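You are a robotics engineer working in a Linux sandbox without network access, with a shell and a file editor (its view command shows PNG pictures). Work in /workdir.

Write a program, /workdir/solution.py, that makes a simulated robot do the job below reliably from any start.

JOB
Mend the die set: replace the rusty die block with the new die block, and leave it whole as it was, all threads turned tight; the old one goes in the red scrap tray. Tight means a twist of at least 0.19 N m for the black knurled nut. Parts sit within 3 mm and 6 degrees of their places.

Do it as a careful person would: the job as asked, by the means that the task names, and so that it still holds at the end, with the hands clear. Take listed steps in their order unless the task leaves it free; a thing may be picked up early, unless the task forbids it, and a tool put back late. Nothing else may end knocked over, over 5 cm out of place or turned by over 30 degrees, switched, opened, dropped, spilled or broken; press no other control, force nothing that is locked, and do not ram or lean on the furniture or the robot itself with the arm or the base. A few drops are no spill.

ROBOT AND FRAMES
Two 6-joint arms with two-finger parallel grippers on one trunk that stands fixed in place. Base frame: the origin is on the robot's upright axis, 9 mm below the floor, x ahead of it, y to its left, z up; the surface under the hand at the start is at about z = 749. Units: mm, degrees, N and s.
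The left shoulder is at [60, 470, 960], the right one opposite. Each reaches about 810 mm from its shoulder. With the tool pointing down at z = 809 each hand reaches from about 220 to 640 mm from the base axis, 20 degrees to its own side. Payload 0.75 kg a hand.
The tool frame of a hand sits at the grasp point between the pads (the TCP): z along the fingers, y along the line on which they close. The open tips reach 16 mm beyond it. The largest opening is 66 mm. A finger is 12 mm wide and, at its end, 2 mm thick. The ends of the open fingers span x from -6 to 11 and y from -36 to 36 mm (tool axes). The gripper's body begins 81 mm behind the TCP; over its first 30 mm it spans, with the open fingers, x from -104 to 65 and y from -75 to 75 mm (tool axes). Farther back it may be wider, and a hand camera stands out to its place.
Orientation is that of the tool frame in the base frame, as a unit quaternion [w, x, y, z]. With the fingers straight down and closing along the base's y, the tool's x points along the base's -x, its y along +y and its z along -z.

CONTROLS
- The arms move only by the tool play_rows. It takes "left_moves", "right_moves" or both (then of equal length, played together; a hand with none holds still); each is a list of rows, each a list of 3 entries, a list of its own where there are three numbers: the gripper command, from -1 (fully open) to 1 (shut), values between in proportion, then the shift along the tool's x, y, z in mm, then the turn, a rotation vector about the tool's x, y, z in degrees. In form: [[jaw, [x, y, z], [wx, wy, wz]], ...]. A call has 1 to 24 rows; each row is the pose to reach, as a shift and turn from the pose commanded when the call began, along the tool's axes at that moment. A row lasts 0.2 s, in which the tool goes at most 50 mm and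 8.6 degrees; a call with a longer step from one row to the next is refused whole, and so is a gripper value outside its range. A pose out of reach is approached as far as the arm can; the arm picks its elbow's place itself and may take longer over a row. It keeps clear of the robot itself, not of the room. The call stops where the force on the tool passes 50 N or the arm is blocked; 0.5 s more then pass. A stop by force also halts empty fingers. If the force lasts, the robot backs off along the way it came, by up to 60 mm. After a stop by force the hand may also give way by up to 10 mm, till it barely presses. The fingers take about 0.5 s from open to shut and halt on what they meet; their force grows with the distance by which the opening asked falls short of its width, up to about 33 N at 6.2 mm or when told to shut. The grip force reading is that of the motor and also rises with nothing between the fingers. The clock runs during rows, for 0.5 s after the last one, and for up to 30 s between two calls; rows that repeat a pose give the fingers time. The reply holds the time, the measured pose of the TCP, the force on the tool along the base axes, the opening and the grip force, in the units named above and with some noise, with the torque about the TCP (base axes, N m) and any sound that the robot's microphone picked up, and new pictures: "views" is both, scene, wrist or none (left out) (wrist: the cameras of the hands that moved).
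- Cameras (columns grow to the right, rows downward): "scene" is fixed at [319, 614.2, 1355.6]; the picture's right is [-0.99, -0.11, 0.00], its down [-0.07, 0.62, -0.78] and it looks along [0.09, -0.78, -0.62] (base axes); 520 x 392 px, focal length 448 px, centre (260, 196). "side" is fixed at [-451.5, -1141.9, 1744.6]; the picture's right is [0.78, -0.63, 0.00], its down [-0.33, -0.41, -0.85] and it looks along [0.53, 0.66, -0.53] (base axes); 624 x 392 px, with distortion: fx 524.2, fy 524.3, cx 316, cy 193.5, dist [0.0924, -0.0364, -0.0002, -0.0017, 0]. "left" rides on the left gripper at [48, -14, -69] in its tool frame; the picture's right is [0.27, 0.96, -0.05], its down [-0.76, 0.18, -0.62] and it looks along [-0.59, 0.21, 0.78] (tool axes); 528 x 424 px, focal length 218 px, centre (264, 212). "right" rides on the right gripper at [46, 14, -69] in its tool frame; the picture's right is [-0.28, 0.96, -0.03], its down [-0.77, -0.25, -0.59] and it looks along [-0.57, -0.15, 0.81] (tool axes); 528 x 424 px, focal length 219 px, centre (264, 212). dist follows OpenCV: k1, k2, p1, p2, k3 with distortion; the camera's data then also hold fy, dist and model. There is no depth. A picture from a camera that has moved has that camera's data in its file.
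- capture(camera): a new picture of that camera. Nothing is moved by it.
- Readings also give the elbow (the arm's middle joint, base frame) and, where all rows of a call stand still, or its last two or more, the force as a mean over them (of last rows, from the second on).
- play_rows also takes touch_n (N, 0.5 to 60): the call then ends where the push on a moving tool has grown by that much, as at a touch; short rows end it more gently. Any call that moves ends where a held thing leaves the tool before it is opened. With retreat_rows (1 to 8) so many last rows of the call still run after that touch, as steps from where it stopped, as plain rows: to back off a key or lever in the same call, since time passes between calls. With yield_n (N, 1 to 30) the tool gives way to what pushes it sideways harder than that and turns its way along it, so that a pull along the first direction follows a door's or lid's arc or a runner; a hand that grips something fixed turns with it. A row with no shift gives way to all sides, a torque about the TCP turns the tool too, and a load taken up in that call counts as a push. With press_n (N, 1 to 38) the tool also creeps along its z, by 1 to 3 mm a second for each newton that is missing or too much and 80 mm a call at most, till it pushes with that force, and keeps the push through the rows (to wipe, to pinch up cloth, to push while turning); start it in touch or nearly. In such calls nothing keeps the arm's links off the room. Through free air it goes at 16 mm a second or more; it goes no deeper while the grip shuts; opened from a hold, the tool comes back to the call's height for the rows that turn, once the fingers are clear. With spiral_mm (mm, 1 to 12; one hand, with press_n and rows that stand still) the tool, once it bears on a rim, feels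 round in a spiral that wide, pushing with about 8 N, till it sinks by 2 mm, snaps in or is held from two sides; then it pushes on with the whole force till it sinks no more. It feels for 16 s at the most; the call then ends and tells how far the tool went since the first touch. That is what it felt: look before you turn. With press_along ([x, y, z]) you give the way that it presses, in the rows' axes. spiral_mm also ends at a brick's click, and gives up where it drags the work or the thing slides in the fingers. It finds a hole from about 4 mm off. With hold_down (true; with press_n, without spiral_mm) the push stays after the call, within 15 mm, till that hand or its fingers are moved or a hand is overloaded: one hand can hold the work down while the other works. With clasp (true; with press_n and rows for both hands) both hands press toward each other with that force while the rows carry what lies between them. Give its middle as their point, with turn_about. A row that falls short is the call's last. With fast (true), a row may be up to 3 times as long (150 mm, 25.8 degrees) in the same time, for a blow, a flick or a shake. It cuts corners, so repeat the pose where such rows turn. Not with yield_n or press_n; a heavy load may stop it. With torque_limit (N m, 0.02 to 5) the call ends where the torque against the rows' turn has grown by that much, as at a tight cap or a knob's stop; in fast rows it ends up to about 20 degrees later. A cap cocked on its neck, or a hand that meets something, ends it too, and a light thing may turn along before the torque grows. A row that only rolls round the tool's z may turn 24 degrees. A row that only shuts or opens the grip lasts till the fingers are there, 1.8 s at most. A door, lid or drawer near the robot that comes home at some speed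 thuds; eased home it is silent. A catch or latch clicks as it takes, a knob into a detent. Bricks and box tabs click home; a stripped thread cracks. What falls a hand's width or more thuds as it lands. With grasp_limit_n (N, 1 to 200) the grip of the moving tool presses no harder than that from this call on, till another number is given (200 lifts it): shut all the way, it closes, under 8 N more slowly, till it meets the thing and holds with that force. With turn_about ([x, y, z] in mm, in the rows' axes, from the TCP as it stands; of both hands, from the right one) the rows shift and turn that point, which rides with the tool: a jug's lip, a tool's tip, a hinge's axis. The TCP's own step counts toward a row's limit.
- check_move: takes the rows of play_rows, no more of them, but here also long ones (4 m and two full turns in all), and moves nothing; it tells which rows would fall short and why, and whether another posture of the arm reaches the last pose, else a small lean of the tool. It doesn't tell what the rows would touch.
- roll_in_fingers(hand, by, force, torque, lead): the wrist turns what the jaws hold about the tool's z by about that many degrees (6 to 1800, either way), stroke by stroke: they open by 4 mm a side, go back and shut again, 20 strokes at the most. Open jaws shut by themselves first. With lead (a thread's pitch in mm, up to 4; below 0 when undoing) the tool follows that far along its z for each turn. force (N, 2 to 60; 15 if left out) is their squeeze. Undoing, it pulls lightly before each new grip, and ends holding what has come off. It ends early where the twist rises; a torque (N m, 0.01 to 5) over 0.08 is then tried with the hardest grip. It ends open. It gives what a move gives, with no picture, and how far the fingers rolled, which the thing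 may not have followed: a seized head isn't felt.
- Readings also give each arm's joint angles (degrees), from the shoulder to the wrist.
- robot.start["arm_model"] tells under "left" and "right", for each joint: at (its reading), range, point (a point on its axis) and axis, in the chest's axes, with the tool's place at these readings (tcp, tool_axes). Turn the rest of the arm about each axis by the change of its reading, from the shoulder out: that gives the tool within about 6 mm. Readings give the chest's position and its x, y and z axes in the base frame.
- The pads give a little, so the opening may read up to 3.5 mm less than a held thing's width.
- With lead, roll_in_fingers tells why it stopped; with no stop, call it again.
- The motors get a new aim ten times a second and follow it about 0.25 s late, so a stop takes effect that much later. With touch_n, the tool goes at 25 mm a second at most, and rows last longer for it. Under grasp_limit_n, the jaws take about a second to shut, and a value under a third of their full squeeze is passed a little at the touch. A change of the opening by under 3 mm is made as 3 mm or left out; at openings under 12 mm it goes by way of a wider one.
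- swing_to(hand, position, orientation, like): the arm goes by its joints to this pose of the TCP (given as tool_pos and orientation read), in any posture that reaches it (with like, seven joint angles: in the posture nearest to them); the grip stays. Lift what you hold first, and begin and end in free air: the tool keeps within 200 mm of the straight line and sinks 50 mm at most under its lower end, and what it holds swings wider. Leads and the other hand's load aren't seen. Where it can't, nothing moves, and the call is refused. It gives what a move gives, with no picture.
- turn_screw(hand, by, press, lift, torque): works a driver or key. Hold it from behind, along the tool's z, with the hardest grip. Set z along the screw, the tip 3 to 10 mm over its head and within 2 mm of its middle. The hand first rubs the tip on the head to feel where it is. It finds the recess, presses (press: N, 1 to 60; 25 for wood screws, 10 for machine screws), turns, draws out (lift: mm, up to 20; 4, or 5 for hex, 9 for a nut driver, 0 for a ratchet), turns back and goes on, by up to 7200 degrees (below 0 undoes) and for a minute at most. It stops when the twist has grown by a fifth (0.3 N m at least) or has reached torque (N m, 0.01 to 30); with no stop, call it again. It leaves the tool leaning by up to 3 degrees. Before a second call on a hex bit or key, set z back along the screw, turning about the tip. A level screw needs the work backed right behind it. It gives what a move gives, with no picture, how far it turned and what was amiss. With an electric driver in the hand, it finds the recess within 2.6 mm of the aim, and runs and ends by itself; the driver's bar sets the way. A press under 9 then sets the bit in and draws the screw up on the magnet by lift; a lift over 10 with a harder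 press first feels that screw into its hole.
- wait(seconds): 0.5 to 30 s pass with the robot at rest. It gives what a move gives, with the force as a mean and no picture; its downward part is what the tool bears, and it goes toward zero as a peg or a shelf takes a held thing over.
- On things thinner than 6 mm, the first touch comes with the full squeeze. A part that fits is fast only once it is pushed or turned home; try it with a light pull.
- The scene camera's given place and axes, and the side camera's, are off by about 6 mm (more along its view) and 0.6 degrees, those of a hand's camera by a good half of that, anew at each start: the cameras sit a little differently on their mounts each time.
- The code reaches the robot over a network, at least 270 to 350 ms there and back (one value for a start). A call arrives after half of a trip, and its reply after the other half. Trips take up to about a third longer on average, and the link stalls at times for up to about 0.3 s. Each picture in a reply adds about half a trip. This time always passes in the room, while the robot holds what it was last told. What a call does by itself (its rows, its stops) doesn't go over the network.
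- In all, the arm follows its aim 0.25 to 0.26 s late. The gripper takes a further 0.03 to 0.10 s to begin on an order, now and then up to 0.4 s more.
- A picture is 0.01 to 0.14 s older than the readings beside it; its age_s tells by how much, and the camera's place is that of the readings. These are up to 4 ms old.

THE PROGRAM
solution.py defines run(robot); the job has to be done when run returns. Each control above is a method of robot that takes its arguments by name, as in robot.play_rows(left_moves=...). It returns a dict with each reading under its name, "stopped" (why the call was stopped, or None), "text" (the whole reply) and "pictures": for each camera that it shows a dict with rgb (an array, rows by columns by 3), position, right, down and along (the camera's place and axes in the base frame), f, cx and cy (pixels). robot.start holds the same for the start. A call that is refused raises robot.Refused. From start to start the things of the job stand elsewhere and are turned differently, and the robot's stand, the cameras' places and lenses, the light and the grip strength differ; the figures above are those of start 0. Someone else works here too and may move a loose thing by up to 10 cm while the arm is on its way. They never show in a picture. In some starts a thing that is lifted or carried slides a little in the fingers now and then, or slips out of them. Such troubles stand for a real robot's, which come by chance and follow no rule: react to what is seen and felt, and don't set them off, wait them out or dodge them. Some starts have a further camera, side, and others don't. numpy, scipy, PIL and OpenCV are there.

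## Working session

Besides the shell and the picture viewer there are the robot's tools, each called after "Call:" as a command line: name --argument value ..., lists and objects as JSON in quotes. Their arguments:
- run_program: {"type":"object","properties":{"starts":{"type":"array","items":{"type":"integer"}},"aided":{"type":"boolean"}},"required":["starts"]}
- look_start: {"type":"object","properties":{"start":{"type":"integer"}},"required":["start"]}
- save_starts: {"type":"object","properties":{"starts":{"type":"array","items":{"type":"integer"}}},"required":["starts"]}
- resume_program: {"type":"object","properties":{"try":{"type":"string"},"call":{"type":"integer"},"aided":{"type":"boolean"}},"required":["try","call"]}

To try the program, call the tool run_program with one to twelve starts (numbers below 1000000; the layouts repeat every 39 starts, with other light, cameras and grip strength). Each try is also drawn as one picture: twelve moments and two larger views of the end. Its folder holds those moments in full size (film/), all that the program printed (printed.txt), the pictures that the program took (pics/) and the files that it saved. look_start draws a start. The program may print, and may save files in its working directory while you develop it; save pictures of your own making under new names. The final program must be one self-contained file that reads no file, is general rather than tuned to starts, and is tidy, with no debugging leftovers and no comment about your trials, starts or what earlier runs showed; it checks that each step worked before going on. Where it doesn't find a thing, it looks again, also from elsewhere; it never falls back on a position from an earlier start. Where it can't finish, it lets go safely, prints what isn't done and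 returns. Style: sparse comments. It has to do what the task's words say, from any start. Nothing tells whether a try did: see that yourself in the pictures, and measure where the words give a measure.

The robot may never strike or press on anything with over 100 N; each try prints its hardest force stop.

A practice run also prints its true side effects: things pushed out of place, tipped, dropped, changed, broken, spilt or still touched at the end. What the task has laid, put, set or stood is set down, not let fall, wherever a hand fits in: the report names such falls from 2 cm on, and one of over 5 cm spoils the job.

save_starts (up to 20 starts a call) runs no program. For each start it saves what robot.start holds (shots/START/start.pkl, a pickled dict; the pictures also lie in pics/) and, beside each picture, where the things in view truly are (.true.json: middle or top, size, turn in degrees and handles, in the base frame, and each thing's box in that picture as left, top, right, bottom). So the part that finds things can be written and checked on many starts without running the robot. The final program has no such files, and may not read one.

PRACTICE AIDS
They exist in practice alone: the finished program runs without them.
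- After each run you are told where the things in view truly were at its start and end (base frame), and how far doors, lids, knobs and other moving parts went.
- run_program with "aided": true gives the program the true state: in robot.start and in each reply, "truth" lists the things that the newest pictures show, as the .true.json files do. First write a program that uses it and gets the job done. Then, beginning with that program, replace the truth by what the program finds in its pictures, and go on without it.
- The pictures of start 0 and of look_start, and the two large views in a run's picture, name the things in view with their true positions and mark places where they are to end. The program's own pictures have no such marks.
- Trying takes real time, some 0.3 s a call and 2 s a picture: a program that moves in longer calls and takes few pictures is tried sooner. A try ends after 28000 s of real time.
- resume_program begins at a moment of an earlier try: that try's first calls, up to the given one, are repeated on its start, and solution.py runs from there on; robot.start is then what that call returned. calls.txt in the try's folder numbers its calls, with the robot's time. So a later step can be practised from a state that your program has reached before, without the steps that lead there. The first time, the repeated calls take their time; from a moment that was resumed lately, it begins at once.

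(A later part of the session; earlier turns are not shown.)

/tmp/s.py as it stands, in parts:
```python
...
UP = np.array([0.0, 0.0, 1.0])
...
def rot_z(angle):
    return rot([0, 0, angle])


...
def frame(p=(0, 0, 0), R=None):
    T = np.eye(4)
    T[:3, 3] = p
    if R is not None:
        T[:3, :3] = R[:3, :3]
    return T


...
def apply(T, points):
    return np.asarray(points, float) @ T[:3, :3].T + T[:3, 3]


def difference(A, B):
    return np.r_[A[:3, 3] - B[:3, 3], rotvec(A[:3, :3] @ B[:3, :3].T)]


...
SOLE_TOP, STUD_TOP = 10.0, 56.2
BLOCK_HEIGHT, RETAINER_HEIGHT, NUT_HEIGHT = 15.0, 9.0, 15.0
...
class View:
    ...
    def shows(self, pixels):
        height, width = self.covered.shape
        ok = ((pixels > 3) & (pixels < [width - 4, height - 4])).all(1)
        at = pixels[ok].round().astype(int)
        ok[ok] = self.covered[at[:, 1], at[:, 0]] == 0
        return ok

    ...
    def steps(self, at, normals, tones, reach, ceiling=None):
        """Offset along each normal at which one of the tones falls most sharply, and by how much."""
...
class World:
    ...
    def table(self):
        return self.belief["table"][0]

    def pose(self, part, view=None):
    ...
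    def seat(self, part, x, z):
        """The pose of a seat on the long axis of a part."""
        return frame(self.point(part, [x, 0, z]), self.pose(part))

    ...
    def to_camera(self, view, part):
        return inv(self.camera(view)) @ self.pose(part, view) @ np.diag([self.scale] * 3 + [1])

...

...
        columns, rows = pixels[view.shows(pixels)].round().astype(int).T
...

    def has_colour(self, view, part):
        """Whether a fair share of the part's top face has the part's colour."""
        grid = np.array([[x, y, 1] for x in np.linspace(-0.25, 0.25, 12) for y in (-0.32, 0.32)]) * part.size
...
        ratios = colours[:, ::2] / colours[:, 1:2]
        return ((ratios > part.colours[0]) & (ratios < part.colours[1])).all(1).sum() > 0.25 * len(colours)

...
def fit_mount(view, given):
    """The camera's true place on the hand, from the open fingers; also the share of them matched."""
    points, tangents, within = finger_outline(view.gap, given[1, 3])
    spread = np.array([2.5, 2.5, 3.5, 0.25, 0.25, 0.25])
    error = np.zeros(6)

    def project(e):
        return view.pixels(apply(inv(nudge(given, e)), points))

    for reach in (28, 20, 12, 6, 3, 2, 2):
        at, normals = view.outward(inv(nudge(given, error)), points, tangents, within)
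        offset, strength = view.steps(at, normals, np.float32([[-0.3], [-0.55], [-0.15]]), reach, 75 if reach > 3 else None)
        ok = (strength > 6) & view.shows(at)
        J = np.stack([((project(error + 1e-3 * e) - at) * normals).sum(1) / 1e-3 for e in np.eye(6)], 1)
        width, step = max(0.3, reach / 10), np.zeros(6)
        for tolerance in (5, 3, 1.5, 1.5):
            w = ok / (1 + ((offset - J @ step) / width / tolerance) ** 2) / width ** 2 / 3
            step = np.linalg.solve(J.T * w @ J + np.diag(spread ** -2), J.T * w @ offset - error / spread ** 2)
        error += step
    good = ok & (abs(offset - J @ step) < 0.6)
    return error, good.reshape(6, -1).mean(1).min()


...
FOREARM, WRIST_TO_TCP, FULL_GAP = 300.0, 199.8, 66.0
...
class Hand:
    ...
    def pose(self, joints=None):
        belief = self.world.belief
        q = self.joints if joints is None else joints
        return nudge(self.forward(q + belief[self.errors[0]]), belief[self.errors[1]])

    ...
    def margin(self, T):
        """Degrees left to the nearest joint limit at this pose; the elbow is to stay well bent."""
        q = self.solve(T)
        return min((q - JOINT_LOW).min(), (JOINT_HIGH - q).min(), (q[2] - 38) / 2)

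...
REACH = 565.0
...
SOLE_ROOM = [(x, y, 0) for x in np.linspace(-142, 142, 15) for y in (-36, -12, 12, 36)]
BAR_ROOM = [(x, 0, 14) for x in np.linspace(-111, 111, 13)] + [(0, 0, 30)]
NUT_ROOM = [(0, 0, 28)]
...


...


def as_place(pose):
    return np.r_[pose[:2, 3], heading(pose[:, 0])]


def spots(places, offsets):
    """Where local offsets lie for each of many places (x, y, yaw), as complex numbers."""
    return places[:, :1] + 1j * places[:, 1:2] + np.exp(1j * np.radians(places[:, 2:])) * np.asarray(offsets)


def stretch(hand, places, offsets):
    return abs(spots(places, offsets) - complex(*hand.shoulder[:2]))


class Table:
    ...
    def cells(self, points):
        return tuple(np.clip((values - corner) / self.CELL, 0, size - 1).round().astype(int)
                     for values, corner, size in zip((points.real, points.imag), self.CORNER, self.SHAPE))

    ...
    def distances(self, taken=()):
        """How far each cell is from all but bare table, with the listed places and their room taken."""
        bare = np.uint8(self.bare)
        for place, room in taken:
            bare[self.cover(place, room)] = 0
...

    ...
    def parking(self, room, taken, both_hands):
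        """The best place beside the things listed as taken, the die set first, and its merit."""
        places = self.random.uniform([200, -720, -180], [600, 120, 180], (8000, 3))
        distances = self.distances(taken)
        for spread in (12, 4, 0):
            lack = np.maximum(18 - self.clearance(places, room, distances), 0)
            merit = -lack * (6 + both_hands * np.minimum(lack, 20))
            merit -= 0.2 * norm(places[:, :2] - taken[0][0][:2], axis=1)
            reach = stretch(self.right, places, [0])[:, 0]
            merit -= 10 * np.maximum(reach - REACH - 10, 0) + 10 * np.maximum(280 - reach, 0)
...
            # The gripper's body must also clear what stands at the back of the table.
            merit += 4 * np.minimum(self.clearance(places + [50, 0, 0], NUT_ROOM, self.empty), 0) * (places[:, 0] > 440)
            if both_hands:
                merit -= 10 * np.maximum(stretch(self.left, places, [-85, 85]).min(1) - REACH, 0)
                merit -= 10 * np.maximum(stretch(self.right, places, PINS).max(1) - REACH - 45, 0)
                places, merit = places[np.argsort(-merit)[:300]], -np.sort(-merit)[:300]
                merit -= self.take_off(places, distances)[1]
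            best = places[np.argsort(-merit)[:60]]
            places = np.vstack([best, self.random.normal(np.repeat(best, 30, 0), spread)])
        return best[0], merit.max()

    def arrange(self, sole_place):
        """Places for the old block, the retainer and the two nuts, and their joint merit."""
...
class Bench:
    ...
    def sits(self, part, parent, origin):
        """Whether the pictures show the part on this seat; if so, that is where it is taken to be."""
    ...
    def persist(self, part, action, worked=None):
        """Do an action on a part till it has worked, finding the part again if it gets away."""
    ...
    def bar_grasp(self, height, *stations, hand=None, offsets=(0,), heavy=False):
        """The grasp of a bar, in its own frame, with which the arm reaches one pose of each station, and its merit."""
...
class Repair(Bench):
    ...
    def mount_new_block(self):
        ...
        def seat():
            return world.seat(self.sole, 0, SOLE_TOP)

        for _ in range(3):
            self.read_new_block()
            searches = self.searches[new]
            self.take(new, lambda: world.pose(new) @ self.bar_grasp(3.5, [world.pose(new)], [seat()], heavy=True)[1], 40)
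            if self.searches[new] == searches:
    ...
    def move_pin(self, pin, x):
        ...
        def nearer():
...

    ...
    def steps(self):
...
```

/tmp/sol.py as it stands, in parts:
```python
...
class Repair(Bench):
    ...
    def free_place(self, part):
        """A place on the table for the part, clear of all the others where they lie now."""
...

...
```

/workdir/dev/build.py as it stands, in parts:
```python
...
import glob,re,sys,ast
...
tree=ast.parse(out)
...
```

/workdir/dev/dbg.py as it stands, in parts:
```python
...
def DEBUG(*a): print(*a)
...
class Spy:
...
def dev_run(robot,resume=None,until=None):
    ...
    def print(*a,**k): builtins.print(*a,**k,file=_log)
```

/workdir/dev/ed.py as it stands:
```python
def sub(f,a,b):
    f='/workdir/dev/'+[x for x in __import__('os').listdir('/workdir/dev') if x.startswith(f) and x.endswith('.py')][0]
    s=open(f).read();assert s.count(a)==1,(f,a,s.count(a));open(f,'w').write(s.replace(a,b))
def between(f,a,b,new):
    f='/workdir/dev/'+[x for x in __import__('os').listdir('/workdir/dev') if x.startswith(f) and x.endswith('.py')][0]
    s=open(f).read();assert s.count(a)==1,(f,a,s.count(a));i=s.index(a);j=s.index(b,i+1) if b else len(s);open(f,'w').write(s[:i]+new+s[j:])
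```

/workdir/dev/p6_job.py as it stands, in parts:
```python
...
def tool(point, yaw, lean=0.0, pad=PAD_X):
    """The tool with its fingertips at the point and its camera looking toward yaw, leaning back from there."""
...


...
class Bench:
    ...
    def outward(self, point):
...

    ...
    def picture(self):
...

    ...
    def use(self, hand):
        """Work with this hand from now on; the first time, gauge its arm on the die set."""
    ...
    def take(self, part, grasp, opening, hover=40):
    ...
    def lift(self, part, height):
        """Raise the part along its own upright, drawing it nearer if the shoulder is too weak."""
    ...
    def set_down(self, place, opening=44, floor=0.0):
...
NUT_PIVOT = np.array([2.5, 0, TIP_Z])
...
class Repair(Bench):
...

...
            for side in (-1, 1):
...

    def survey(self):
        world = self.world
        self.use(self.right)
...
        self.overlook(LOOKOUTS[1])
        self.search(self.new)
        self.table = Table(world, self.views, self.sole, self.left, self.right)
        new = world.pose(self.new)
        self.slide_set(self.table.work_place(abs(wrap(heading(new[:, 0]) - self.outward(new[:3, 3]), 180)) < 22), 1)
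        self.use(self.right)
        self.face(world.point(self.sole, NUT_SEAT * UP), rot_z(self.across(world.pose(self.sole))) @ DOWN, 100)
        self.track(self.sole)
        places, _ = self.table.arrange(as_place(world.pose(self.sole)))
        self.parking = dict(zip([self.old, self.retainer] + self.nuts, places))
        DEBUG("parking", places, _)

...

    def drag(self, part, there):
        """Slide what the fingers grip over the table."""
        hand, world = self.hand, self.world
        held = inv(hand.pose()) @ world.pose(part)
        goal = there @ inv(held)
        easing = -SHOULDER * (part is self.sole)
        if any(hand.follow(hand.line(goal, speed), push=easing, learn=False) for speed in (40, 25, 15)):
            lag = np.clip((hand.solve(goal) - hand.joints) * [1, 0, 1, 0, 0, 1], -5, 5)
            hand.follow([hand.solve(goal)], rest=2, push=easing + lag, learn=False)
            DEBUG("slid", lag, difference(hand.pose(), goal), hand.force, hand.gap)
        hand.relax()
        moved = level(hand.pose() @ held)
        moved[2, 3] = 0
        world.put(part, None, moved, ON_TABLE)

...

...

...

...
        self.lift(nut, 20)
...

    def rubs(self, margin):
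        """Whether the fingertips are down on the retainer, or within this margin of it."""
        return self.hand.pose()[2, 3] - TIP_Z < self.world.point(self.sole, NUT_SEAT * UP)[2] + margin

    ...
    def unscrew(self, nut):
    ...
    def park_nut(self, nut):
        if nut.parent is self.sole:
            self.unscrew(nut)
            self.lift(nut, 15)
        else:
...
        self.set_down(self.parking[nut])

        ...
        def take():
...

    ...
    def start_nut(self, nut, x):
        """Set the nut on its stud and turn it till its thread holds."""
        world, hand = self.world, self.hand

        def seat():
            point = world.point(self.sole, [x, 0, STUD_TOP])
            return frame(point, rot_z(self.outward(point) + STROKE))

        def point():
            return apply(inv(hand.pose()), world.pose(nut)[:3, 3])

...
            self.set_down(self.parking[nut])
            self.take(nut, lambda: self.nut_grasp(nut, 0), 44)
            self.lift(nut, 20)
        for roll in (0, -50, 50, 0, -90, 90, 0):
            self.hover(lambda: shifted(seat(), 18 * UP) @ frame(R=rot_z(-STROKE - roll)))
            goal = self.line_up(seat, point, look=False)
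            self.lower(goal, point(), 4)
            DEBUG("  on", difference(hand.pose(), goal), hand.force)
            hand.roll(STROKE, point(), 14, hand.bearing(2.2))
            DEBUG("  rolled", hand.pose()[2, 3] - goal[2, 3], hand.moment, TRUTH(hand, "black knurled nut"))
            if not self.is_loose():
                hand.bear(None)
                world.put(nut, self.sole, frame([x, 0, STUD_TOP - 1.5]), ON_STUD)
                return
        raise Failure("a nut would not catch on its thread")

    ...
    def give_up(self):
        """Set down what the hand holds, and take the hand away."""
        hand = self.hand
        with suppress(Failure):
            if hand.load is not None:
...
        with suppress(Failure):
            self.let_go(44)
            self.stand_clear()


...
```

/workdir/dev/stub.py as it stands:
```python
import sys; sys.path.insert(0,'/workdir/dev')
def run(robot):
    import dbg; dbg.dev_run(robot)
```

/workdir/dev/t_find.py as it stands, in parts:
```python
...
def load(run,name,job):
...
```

View /tmp/m.png

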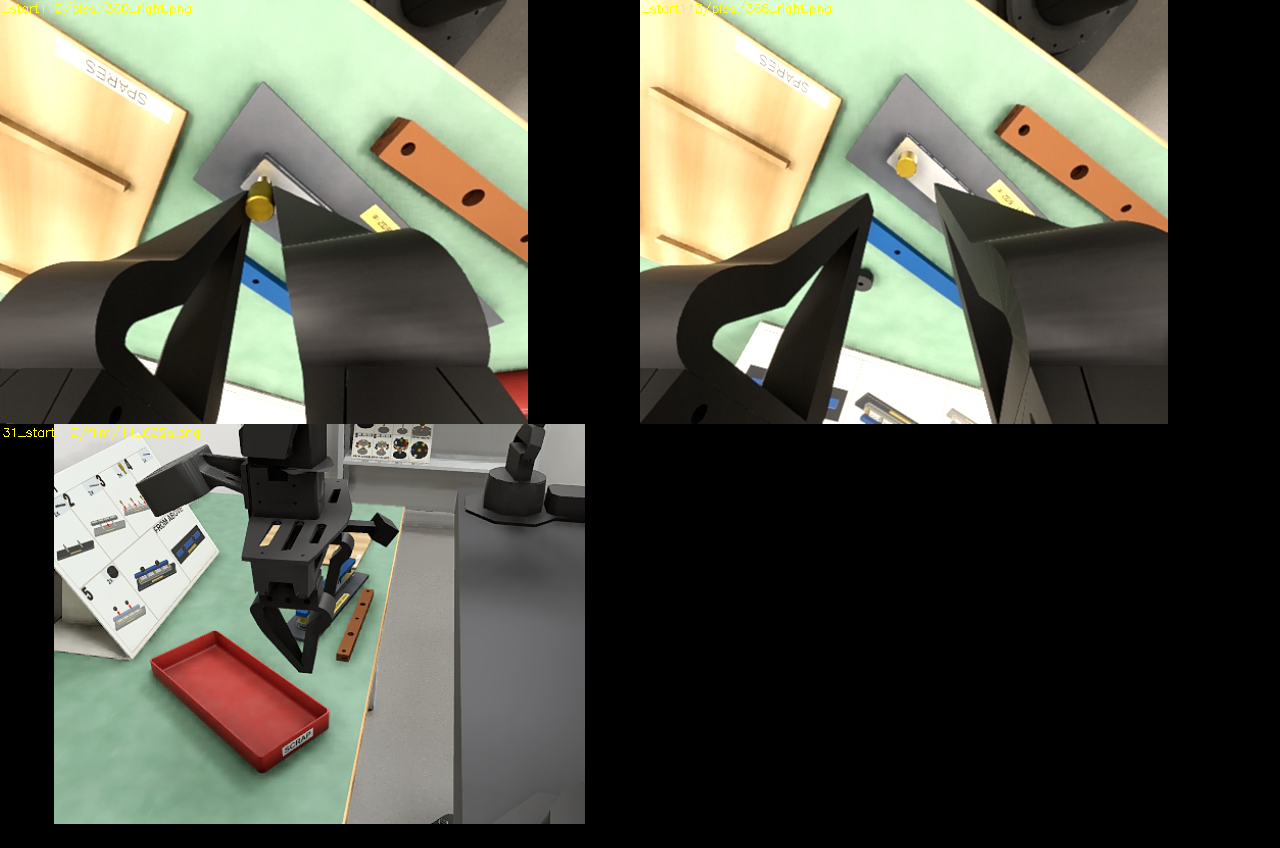

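```bash
cd /workdir/dev && grep -n "read_label\|lift_loose_nut" p6_job.py; cat > /tmp/e.py <<'E'
from ed import *
sub('p6','''    def survey(self):
        world = self.world
        self.use(self.right)
''','''    def read_label(self):
        """Set the die set's frame so that its yellow label is on the side of negative y."""
        yellow = Counter()
        for view in self.views:
            for side in (-1, 1):
                strips = [[x, side * y, SOLE_TOP] for x in range(-36, 37, 2) for y in (21, 29)]
                colours = self.world.colours(view, self.sole, strips)
                yellow[side] += (colours[:, :2].min(1) - colours[:, 2] > 30).sum()
        DEBUG("label", yellow)
        if yellow[1] > yellow[-1]:
            self.sole.origin = self.sole.origin @ frame(R=rot_z(180))

    def survey(self):
        world = self.world
        self.use(self.right)
        self.read_label()
''')
between('p3','    def has_colour(','        ratios = ','''    def colours(self, view, part, points):
        """The colours at those of the part's points that are in the picture."""
        pixels = view.pixels(apply(self.to_camera(view, part), points))
        columns, rows = pixels[view.shows(pixels)].round().astype(int).T
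        return view.image[rows, columns]

    def has_colour(self, view, part):
        """Whether a fair share of the part's top face has the part's colour."""
        grid = np.array([[x, y, 1] for x in np.linspace(-0.25, 0.25, 12) for y in (-0.32, 0.32)]) * part.size
        colours = self.colours(view, part, grid * [1 if part.round else 1.8, 1, 1]) + 2
''')
sub('p3','> 0.25 * len(rows)','> 0.25 * len(colours)')
between('p6','    def free_place(','    def drag(','''    def lying_about(self, but):
        """The places and rooms of the other parts that lie on the table, the die set first."""
        return [(as_place(self.world.pose(part)), SOLE_ROOM if part is self.sole else room_for(part))
                for part in (self.sole, self.new, *self.parking) if part.parent is None and part is not but]

''')
sub('p6','self.set_down(self.free_place(hand.load))','self.set_down(self.table.parking(room_for(hand.load), self.lying_about(hand.load), False)[0])')
sub('p5','''NUT_ROOM = [(0, 0, 28)]
''','''NUT_ROOM = [(0, 0, 28)]
FINGER_ROOM = [(0, -25, 8), (0, 25, 8)]


def room_for(part):
    return NUT_ROOM if part.round else BAR_ROOM
''')
sub('p5','''            merit -= 10 * np.maximum(reach - REACH - 10, 0) + 10 * np.maximum(280 - reach, 0)
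''','''            merit -= 10 * np.maximum(reach - REACH - 10, 0) + 10 * np.maximum(280 - reach, 0)
            merit -= 0.8 * np.maximum(reach - REACH + 65, 0) * (room is NUT_ROOM)
''')
between('p6','    def nut_grasp(','    def rubs(','''    def nut_grasp(self, nut, roll, lean=0.0):
        point = self.world.point(nut, (4.4 + lean / 12) * UP)
        return tool(point, self.outward(point) - roll, lean, NUT_PIVOT[0])

    def lift_loose_nut(self, nut):
        """Pick a nut off the table with room for the fingers; False if the reach made them lean."""
        def grasp():
            room, options = self.table.distances(self.lying_about(nut)), []
            for roll in range(-90, 90, 15):
                for lean in (0, *range(8, 37, 4)):
                    T = self.nut_grasp(nut, roll, lean)
                    clearance = self.table.clearance(as_place(T)[None], FINGER_ROOM, room)[0]
                    merit = 20 * min(self.hand.margin(T), 1) + np.clip(clearance, -12, 4) - lean - abs(roll) / 40
                    options.append((merit, T))
            return max(options, key=lambda option: option[0])[1]

        self.take(nut, grasp, 44)
        upright = norm(self.hand.pose()[:2, 2]) < np.sin(np.radians(4.5))
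        self.lift(nut, 20)
        return upright

''')
sub('p6','''            self.unscrew(nut)
        else:
            self.take(nut, lambda: self.nut_grasp(nut, 0), 44)
        self.lift(nut, 15)
''','''            self.unscrew(nut)
            self.lift(nut, 15)
        else:
            self.lift_loose_nut(nut)
''')
sub('p6','''        self.take(nut, lambda: self.nut_grasp(nut, 0), 44)
        self.lift(nut, 20)
        for roll''','''        if not self.lift_loose_nut(nut):
            DEBUG("MOVED back")
            self.set_down(self.parking[nut])
            self.take(nut, lambda: self.nut_grasp(nut, 0), 44)
            self.lift(nut, 20)
        for roll''')
E
PYTHONPATH=. python /tmp/e.py && python build.py /tmp/s.py && cd .. && cat > solution.py <<'E'
import sys; sys.path.insert(0,'/workdir/dev')
def run(robot):
    import dbg; dbg.dev_run(robot,('031_start113','fit_retainer'),'screw_nuts_on')
E
cat > dev/exp.py <<'E'
import sys;sys.path.insert(0,'/workdir/dev')
from dbg import *
import glob,json
for d in sorted(glob.glob('/workdir/runs/02[78]_*')+glob.glob('/workdir/runs/031_*')):
    try: job,_=pickle.load(open(d+'/ck_survey.pkl','rb'))
    except Exception as e: continue
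    w=job.world;old=np.array([job.parking[n] for n in job.nuts]);s=as_place(w.pose(job.sole))
    pl,m=job.table.arrange(s);pl=np.array(pl[2:])
    print(d.split('/')[-1],stretch(job.right,old,[0])[:,0].round(),stretch(job.right,pl,[0])[:,0].round(),pl[:,:2].round().tolist(),job.table.clearance(pl,NUT_ROOM,job.table.empty).round(),round(m),job.right.cast)
E
python dev/exp.py
```

```text
lines 1832 unused ['run'] long [636, 717, 930, 962, 1629, 1663, 1778]
027_start147 [518. 340.] [517. 341.] [[476.0, -162.0], [367.0, -323.0]] [68. 19.] -262 [0.98 1.   0.93]
027_start45 [287. 365.] [286. 365.] [[338.0, -539.0], [416.0, -551.0]] [18. 20.] -642 [1.13 1.   0.9 ]
027_start49 [500. 385.] [499. 385.] [[353.0, -66.0], [365.0, -236.0]] [40. 18.] -151 [1.02 1.   0.97]
027_start54 [566. 303.] [303. 436.] [[256.0, -239.0], [461.0, -299.0]] [18. 18.] -136 [1.11 1.   0.92]
027_start55 [412. 430.] [415. 434.] [[340.0, -164.0], [395.0, -194.0]] [43. 13.] -129 [1.   1.   1.07]
027_start56 [574. 281.] [281. 280.] [[299.0, -323.0], [340.0, -466.0]] [19. 18.] -187 [1.03 1.   0.89]
027_start57 [507. 446.] [499. 447.] [[470.0, -184.0], [448.0, -248.0]] [54. 12.] -170 [0.96 1.   0.96]
027_start58 [386. 505.] [500. 373.] [[521.0, -278.0], [274.0, -164.0]] [48. 18.] -103 [0.94 1.   1.02]
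027_start60 [503. 355.] [356. 383.] [[343.0, -254.0], [443.0, -485.0]] [10. 18.] -329 [1.15 1.   0.93]
027_start61 [355. 503.] [355. 499.] [[334.0, -245.0], [521.0, -278.0]] [58. 29.] -104 [1.02 1.   0.95]
027_start63 [351. 575.] [350. 456.] [[344.0, -266.0], [434.0, -209.0]] [18. 15.] -192 [1.09 1.   1.06]
027_start64 [541. 456.] [455. 406.] [[482.0, -299.0], [277.0, -127.0]] [51. 36.] -107 [0.99 1.   1.02]
028_start104 [554. 347.] [403. 330.] [[361.0, -203.0], [322.0, -269.0]] [79. 18.] -96 [1.05 1.   0.95]
028_start106 [532. 302.] [522. 301.] [[497.0, -184.0], [360.0, -497.0]] [19. 19.] -166 [0.94 1.   1.02]
028_start107 [536. 574.] [515. 575.] [[506.0, -211.0], [569.0, -202.0]] [20. 17.] -221 [1.01 1.   0.96]
028_start109 [384. 575.] [384. 326.] [[349.0, -218.0], [328.0, -284.0]] [18. 14.] -176 [1.05 1.   1.04]
028_start111 [575. 314.] [314. 554.] [[310.0, -281.0], [545.0, -202.0]] [19. 20.] -155 [1.04 1.   1.1 ]
028_start112 [396. 313.] [396. 313.] [[340.0, -191.0], [310.0, -281.0]] [24. 18.] -105 [1.01 1.   0.98]
028_start78 [500. 476.] [499. 477.] [[328.0, -49.0], [482.0, -248.0]] [50. 23.] -153 [0.93 1.   0.93]
028_start80 [376. 318.] [376. 318.] [[265.0, -155.0], [274.0, -236.0]] [21. 35.] -105 [1.07 1.   1.04]
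028_start85 [495. 570.] [497. 319.] [[485.0, -212.0], [304.0, -266.0]] [57. 20.] -101 [1.07 1.   0.93]
028_start90 [401. 565.] [402. 387.] [[301.0, -149.0], [343.0, -206.0]] [19. 13.] -188 [0.91 1.   0.97]
028_start91 [563. 335.] [468. 336.] [[476.0, -257.0], [337.0, -281.0]] [78. 57.] -109 [0.92 1.   1.01]
028_start98 [350. 399.] [346. 393.] [[284.0, -206.0], [356.0, -212.0]] [39. 18.] -136 [0.98 1.   0.97]
031_start113 [559. 321.] [526. 321.] [[524.0, -222.0], [375.0, -533.0]] [18. 19.] -242 [1.08 1.   0.95]
031_start114 [563. 325.] [325. 385.] [[289.0, -239.0], [368.0, -239.0]] [22. 16.] -124 [1.1  1.   0.95]
031_start115 [359. 574.] [354. 484.] [[355.0, -275.0], [521.0, -617.0]] [24. 18.] -273 [1.02 1.   1.09]
031_start118 [375. 369.] [375. 368.] [[346.0, -227.0], [384.0, -296.0]] [21. 28.] -142 [1.03 1.   1.09]
031_start121 [554. 552.] [396. 355.] [[337.0, -188.0], [346.0, -260.0]] [27. 18.] -105 [1.08 1.   0.91]
031_start123 [391. 568.] [390. 447.] [[440.0, -560.0], [419.0, -203.0]] [15.  3.] -331 [1.06 1.   1.  ]
031_start133 [410. 538.] [411. 432.] [[337.0, -167.0], [395.0, -197.0]] [46. 16.] -117 [1.05 1.   0.96]
031_start136 [388. 325.] [317. 497.] [[289.0, -251.0], [518.0, -275.0]] [43. 54.] -103 [1.06 1.   0.93]
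031_start137 [347. 395.] [347. 395.] [[285.0, -206.0], [356.0, -209.0]] [42. 22.] -129 [1.03 1.   0.97]
031_start142 [550. 418.] [413. 353.] [[289.0, -127.0], [292.0, -204.0]] [51. 53.] -103 [1.04 1.   0.89]
031_start143 [381. 372.] [381. 372.] [[316.0, -188.0], [358.0, -248.0]] [39. 27.] -102 [1.04 1.   0.97]
031_start145 [551. 303.] [522. 303.] [[494.0, -178.0], [361.0, -503.0]] [19. 18.] -169 [1.05 1.   1.08]
```

Call:
resume_program --try "031_start113" --call 356

```text
start 113: the program ran to its end; ended at 936 s after 219 calls; force stops 0; side effects: none; picture: runs/032_start113/film.png
truly, at the start (base frame, mm): die set sole middle [439.0, -98.0, 771.0], turned -126.0 degrees; new die block middle [531.0, -340.0, 764.0], turned -22.0 degrees; punch pin middle [500.0, -13.0, 769.0], turned -126.0 degrees; punch pin middle [439.0, -98.0, 769.0], turned -126.0 degrees; punch pin middle [377.0, -183.0, 769.0], turned -126.0 degrees; blue retainer middle [439.0, -98.0, 789.0], turned -126.0 degrees; black knurled nut middle [470.0, -56.0, 800.0], turned -126.0 degrees; black knurled nut middle [408.0, -141.0, 800.0], turned -126.0 degrees; rusty die block middle [439.0, -98.0, 761.0], turned -126.0 degrees; red scrap tray top [495.0, 199.0, 748.0], turned -124.0 degrees; red scrap tray middle [495.0, 199.0, 761.0], turned -124.0 degrees; spares board middle [510.0, -386.0, 754.0], turned -95.0 degrees
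truly, at the end (base frame, mm): die set sole middle [406.0, -112.0, 771.0], turned -102.0 degrees; new die block middle [406.0, -112.0, 761.0], turned -102.0 degrees; punch pin middle [406.0, -112.0, 769.0], turned -122.0 degrees; punch pin middle [384.0, -214.0, 769.0], turned -102.0 degrees; blue retainer middle [405.0, -112.0, 789.0], turned -102.0 degrees; black knurled nut middle [416.0, -61.0, 800.0], turned -125.0 degrees; black knurled nut middle [395.0, -163.0, 800.0], turned -141.0 degrees; rusty die block middle [349.0, -47.0, 751.0], turned -93.0 degrees; red scrap tray top [495.0, 199.0, 748.0], turned -124.0 degrees; spares board middle [510.0, -386.0, 754.0], turned -95.0 degrees; red scrap tray middle [495.0, 199.0, 761.0], turned -124.0 degrees; die set leaflet middle [798.0, -65.0, 877.0], turned -89.0 degrees
```

```bash
cd /workdir && head -24 runs/032_start113/log.txt | cut -c1-160; python dev/summ.py 032; for n in 636 717 930 962 1629 1663 1778; do sed -n ${n}p /tmp/s.py; done
```

```text
   f360 nut:3/67 
   f360 nut:2/67 
LOST nut
cand nut [ 535. -106.] 0 ['67/67 x67/67'] 32
cand nut [ 536. -105.] 0 ['67/67 x67/67'] 26
FOUND nut [ -1.2   76.01   0.12   0.01  -0.   -31.04] []
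   f370 nut:67/67 
take nut [ 0.35  0.12  2.33 -0.27  0.13 -0.04] 23.9
MOVED back
set nut [-0.27  0.19  0.59 -0.03  0.1  -0.15] 23.9
   f383 nut:67/67 
take nut [-0.6   0.1  -0.64 -0.31  0.19 -0.02] 23.9
   f392 nut:43/44 [-0.09 -0.16 -0.44 -0.22 -0.34 -0.  ]
   f392 die:127/127(x6/6) new:31/32(x0/0) retainer:52/52(x0/0) 
  line [-0.84 -0.22 -4.91 -0.07  0.37  0.01] [ 0.16 -0.15 -0.06]
  on [ 0.75 -0.09 -1.8  -0.17 -0.31  0.09] [-11.5 -14.3   3.1]
  rolled -2.8450718541814695 [-0.18 -0.12  0.05] []
  rise 0.1 -15.1 23.6
   f405 die:68/68(x9/9) new:25/27(x3/3) punch:0/3 retainer:37/46(x10/10) nut:50/67 
   f412 die:71/71(x9/9) new:37/39(x3/3) punch:1/3 retainer:42/45(x10/10) nut:54/67 
   f420 die:72/72(x9/9) new:43/45(x4/6) punch:4/5 retainer:38/46(x10/10) nut:42/67 
   f442 die:73/73(x9/9) new:46/47(x4/5) punch:3/5 retainer:39/45(x10/10) nut:44/67 
  snug 1220.0
  tight 0.23 23.6 [] []
start113 [575] lines 2 on 2 snug ['1220', '1200', '1220']
      360:LOST nut; 360:FOUND nut [-1, 76, 0, 0, 0, -31]; 370:MOVED
        offset, strength = view.steps(at, normals, np.float32([[-0.3], [-0.55], [-0.15]]), reach, 75 if reach > 3 else None)
        lean = np.arctan2(norm(wrist[:2]), wrist[2]) - np.arctan2(FOREARM * np.sin(bend), upper + FOREARM * np.cos(bend))
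        corners = self.cells(spots(self.home[None], world.scale * np.array([142 + 36j, 142 - 36j, -142 - 36j, -142 + 36j])))
        return self.CELL * (cv2.distanceTransform(bare, cv2.DIST_L2, 5) - cv2.distanceTransform(1 - bare, cv2.DIST_L2, 5))
            self.take(new, lambda: world.pose(new) @ self.bar_grasp(3.5, [world.pose(new)], [seat()], heavy=True)[1], 40)
            self.persist(pin, lambda: self.move_pin(pin, x), lambda: self.sits(pin, self.new, frame([x, 0, BLOCK_HEIGHT])))
        self.take(old, lambda: world.pose(old) @ self.bar_grasp(3, ends, [nearer()], [world.pose(old)], heavy=True)[1], 44)
```

```bash
cd /workdir/dev && cat > /tmp/e.py <<'E'
from ed import *
between('p6','    def lift_loose_nut(','    def rubs(','''    def lift_loose_nut(self, nut):
        """Pick a nut off the table with room for the fingers; False if the reach made them lean."""
        hand, room = self.hand, self.table.distances(self.lying_about(nut))
        options = [(roll, lean) for roll in range(-90, 90, 15) for lean in (0, *range(8, 37, 4))]

        def merit(option):
            roll, lean = option
            T = self.nut_grasp(nut, roll, lean)
            clearance = np.clip(self.table.clearance(as_place(T)[None], FINGER_ROOM, room)[0], -12, 4)
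            begun = norm(np.delete(difference(T, hand.pose()), 2)) < 7
            return 20 * min(hand.margin(T) + begun, 1) + clearance + 5 * begun - lean - abs(roll) / 40

        self.take(nut, lambda: self.nut_grasp(nut, *max(options, key=merit)), 44)
        upright = norm(hand.pose()[:2, 2]) < np.sin(np.radians(4.5))
        self.lift(nut, 20)
        return upright

''')
sub('p3','''        offset, strength = view.steps(at, normals, np.float32([[-0.3], [-0.55], [-0.15]]), reach, 75 if reach > 3 else None)
''','''        offset, strength = view.steps(at, normals, darkness, reach, 75 if reach > 3 else None)
''')
sub('p3','''    error = np.zeros(6)

    def project''','''    darkness = np.float32([[-0.3], [-0.55], [-0.15]])
    error = np.zeros(6)

    def project''')
sub('p4','''        lean = np.arctan2(norm(wrist[:2]), wrist[2]) - np.arctan2(FOREARM * np.sin(bend), upper + FOREARM * np.cos(bend))
''','''        lean = np.arctan2(norm(wrist[:2]), wrist[2])
        lean -= np.arctan2(FOREARM * np.sin(bend), upper + FOREARM * np.cos(bend))
''')
sub('p5','''        corners = self.cells(spots(self.home[None], world.scale * np.array([142 + 36j, 142 - 36j, -142 - 36j, -142 + 36j])))
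''','''        outline = world.scale * np.array([142 + 36j, 142 - 36j, -142 - 36j, -142 + 36j])
        corners = self.cells(spots(self.home[None], outline))
''')
sub('p5','''        return self.CELL * (cv2.distanceTransform(bare, cv2.DIST_L2, 5) - cv2.distanceTransform(1 - bare, cv2.DIST_L2, 5))
''','''        inside, outside = (cv2.distanceTransform(mask, cv2.DIST_L2, 5) for mask in (bare, 1 - bare))
        return self.CELL * (inside - outside)
''')
sub('p6','''            return world.seat(self.sole, 0, SOLE_TOP)

''','''            return world.seat(self.sole, 0, SOLE_TOP)

        def grasp():
            return world.pose(new) @ self.bar_grasp(3.5, [world.pose(new)], [seat()], heavy=True)[1]

''')
sub('p6','self.take(new, lambda: world.pose(new) @ self.bar_grasp(3.5, [world.pose(new)], [seat()], heavy=True)[1], 40)','self.take(new, grasp, 40)')
sub('p6','''            self.persist(pin, lambda: self.move_pin(pin, x), lambda: self.sits(pin, self.new, frame([x, 0, BLOCK_HEIGHT])))
''','''            self.persist(pin, lambda: self.move_pin(pin, x),
                         lambda: self.sits(pin, self.new, frame([x, 0, BLOCK_HEIGHT])))
''')
sub('p6','''        self.take(old, lambda: world.pose(old) @ self.bar_grasp(3, ends, [nearer()], [world.pose(old)], heavy=True)[1], 44)
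''','''        def grasp():
            return world.pose(old) @ self.bar_grasp(3, ends, [nearer()], [world.pose(old)], heavy=True)[1]

        self.take(old, grasp, 44)
''')
E
PYTHONPATH=. python /tmp/e.py && python build.py /tmp/s.py && cd .. && cp dev/stub.py solution.py
```

```text
lines 1843 unused ['run'] long []
```

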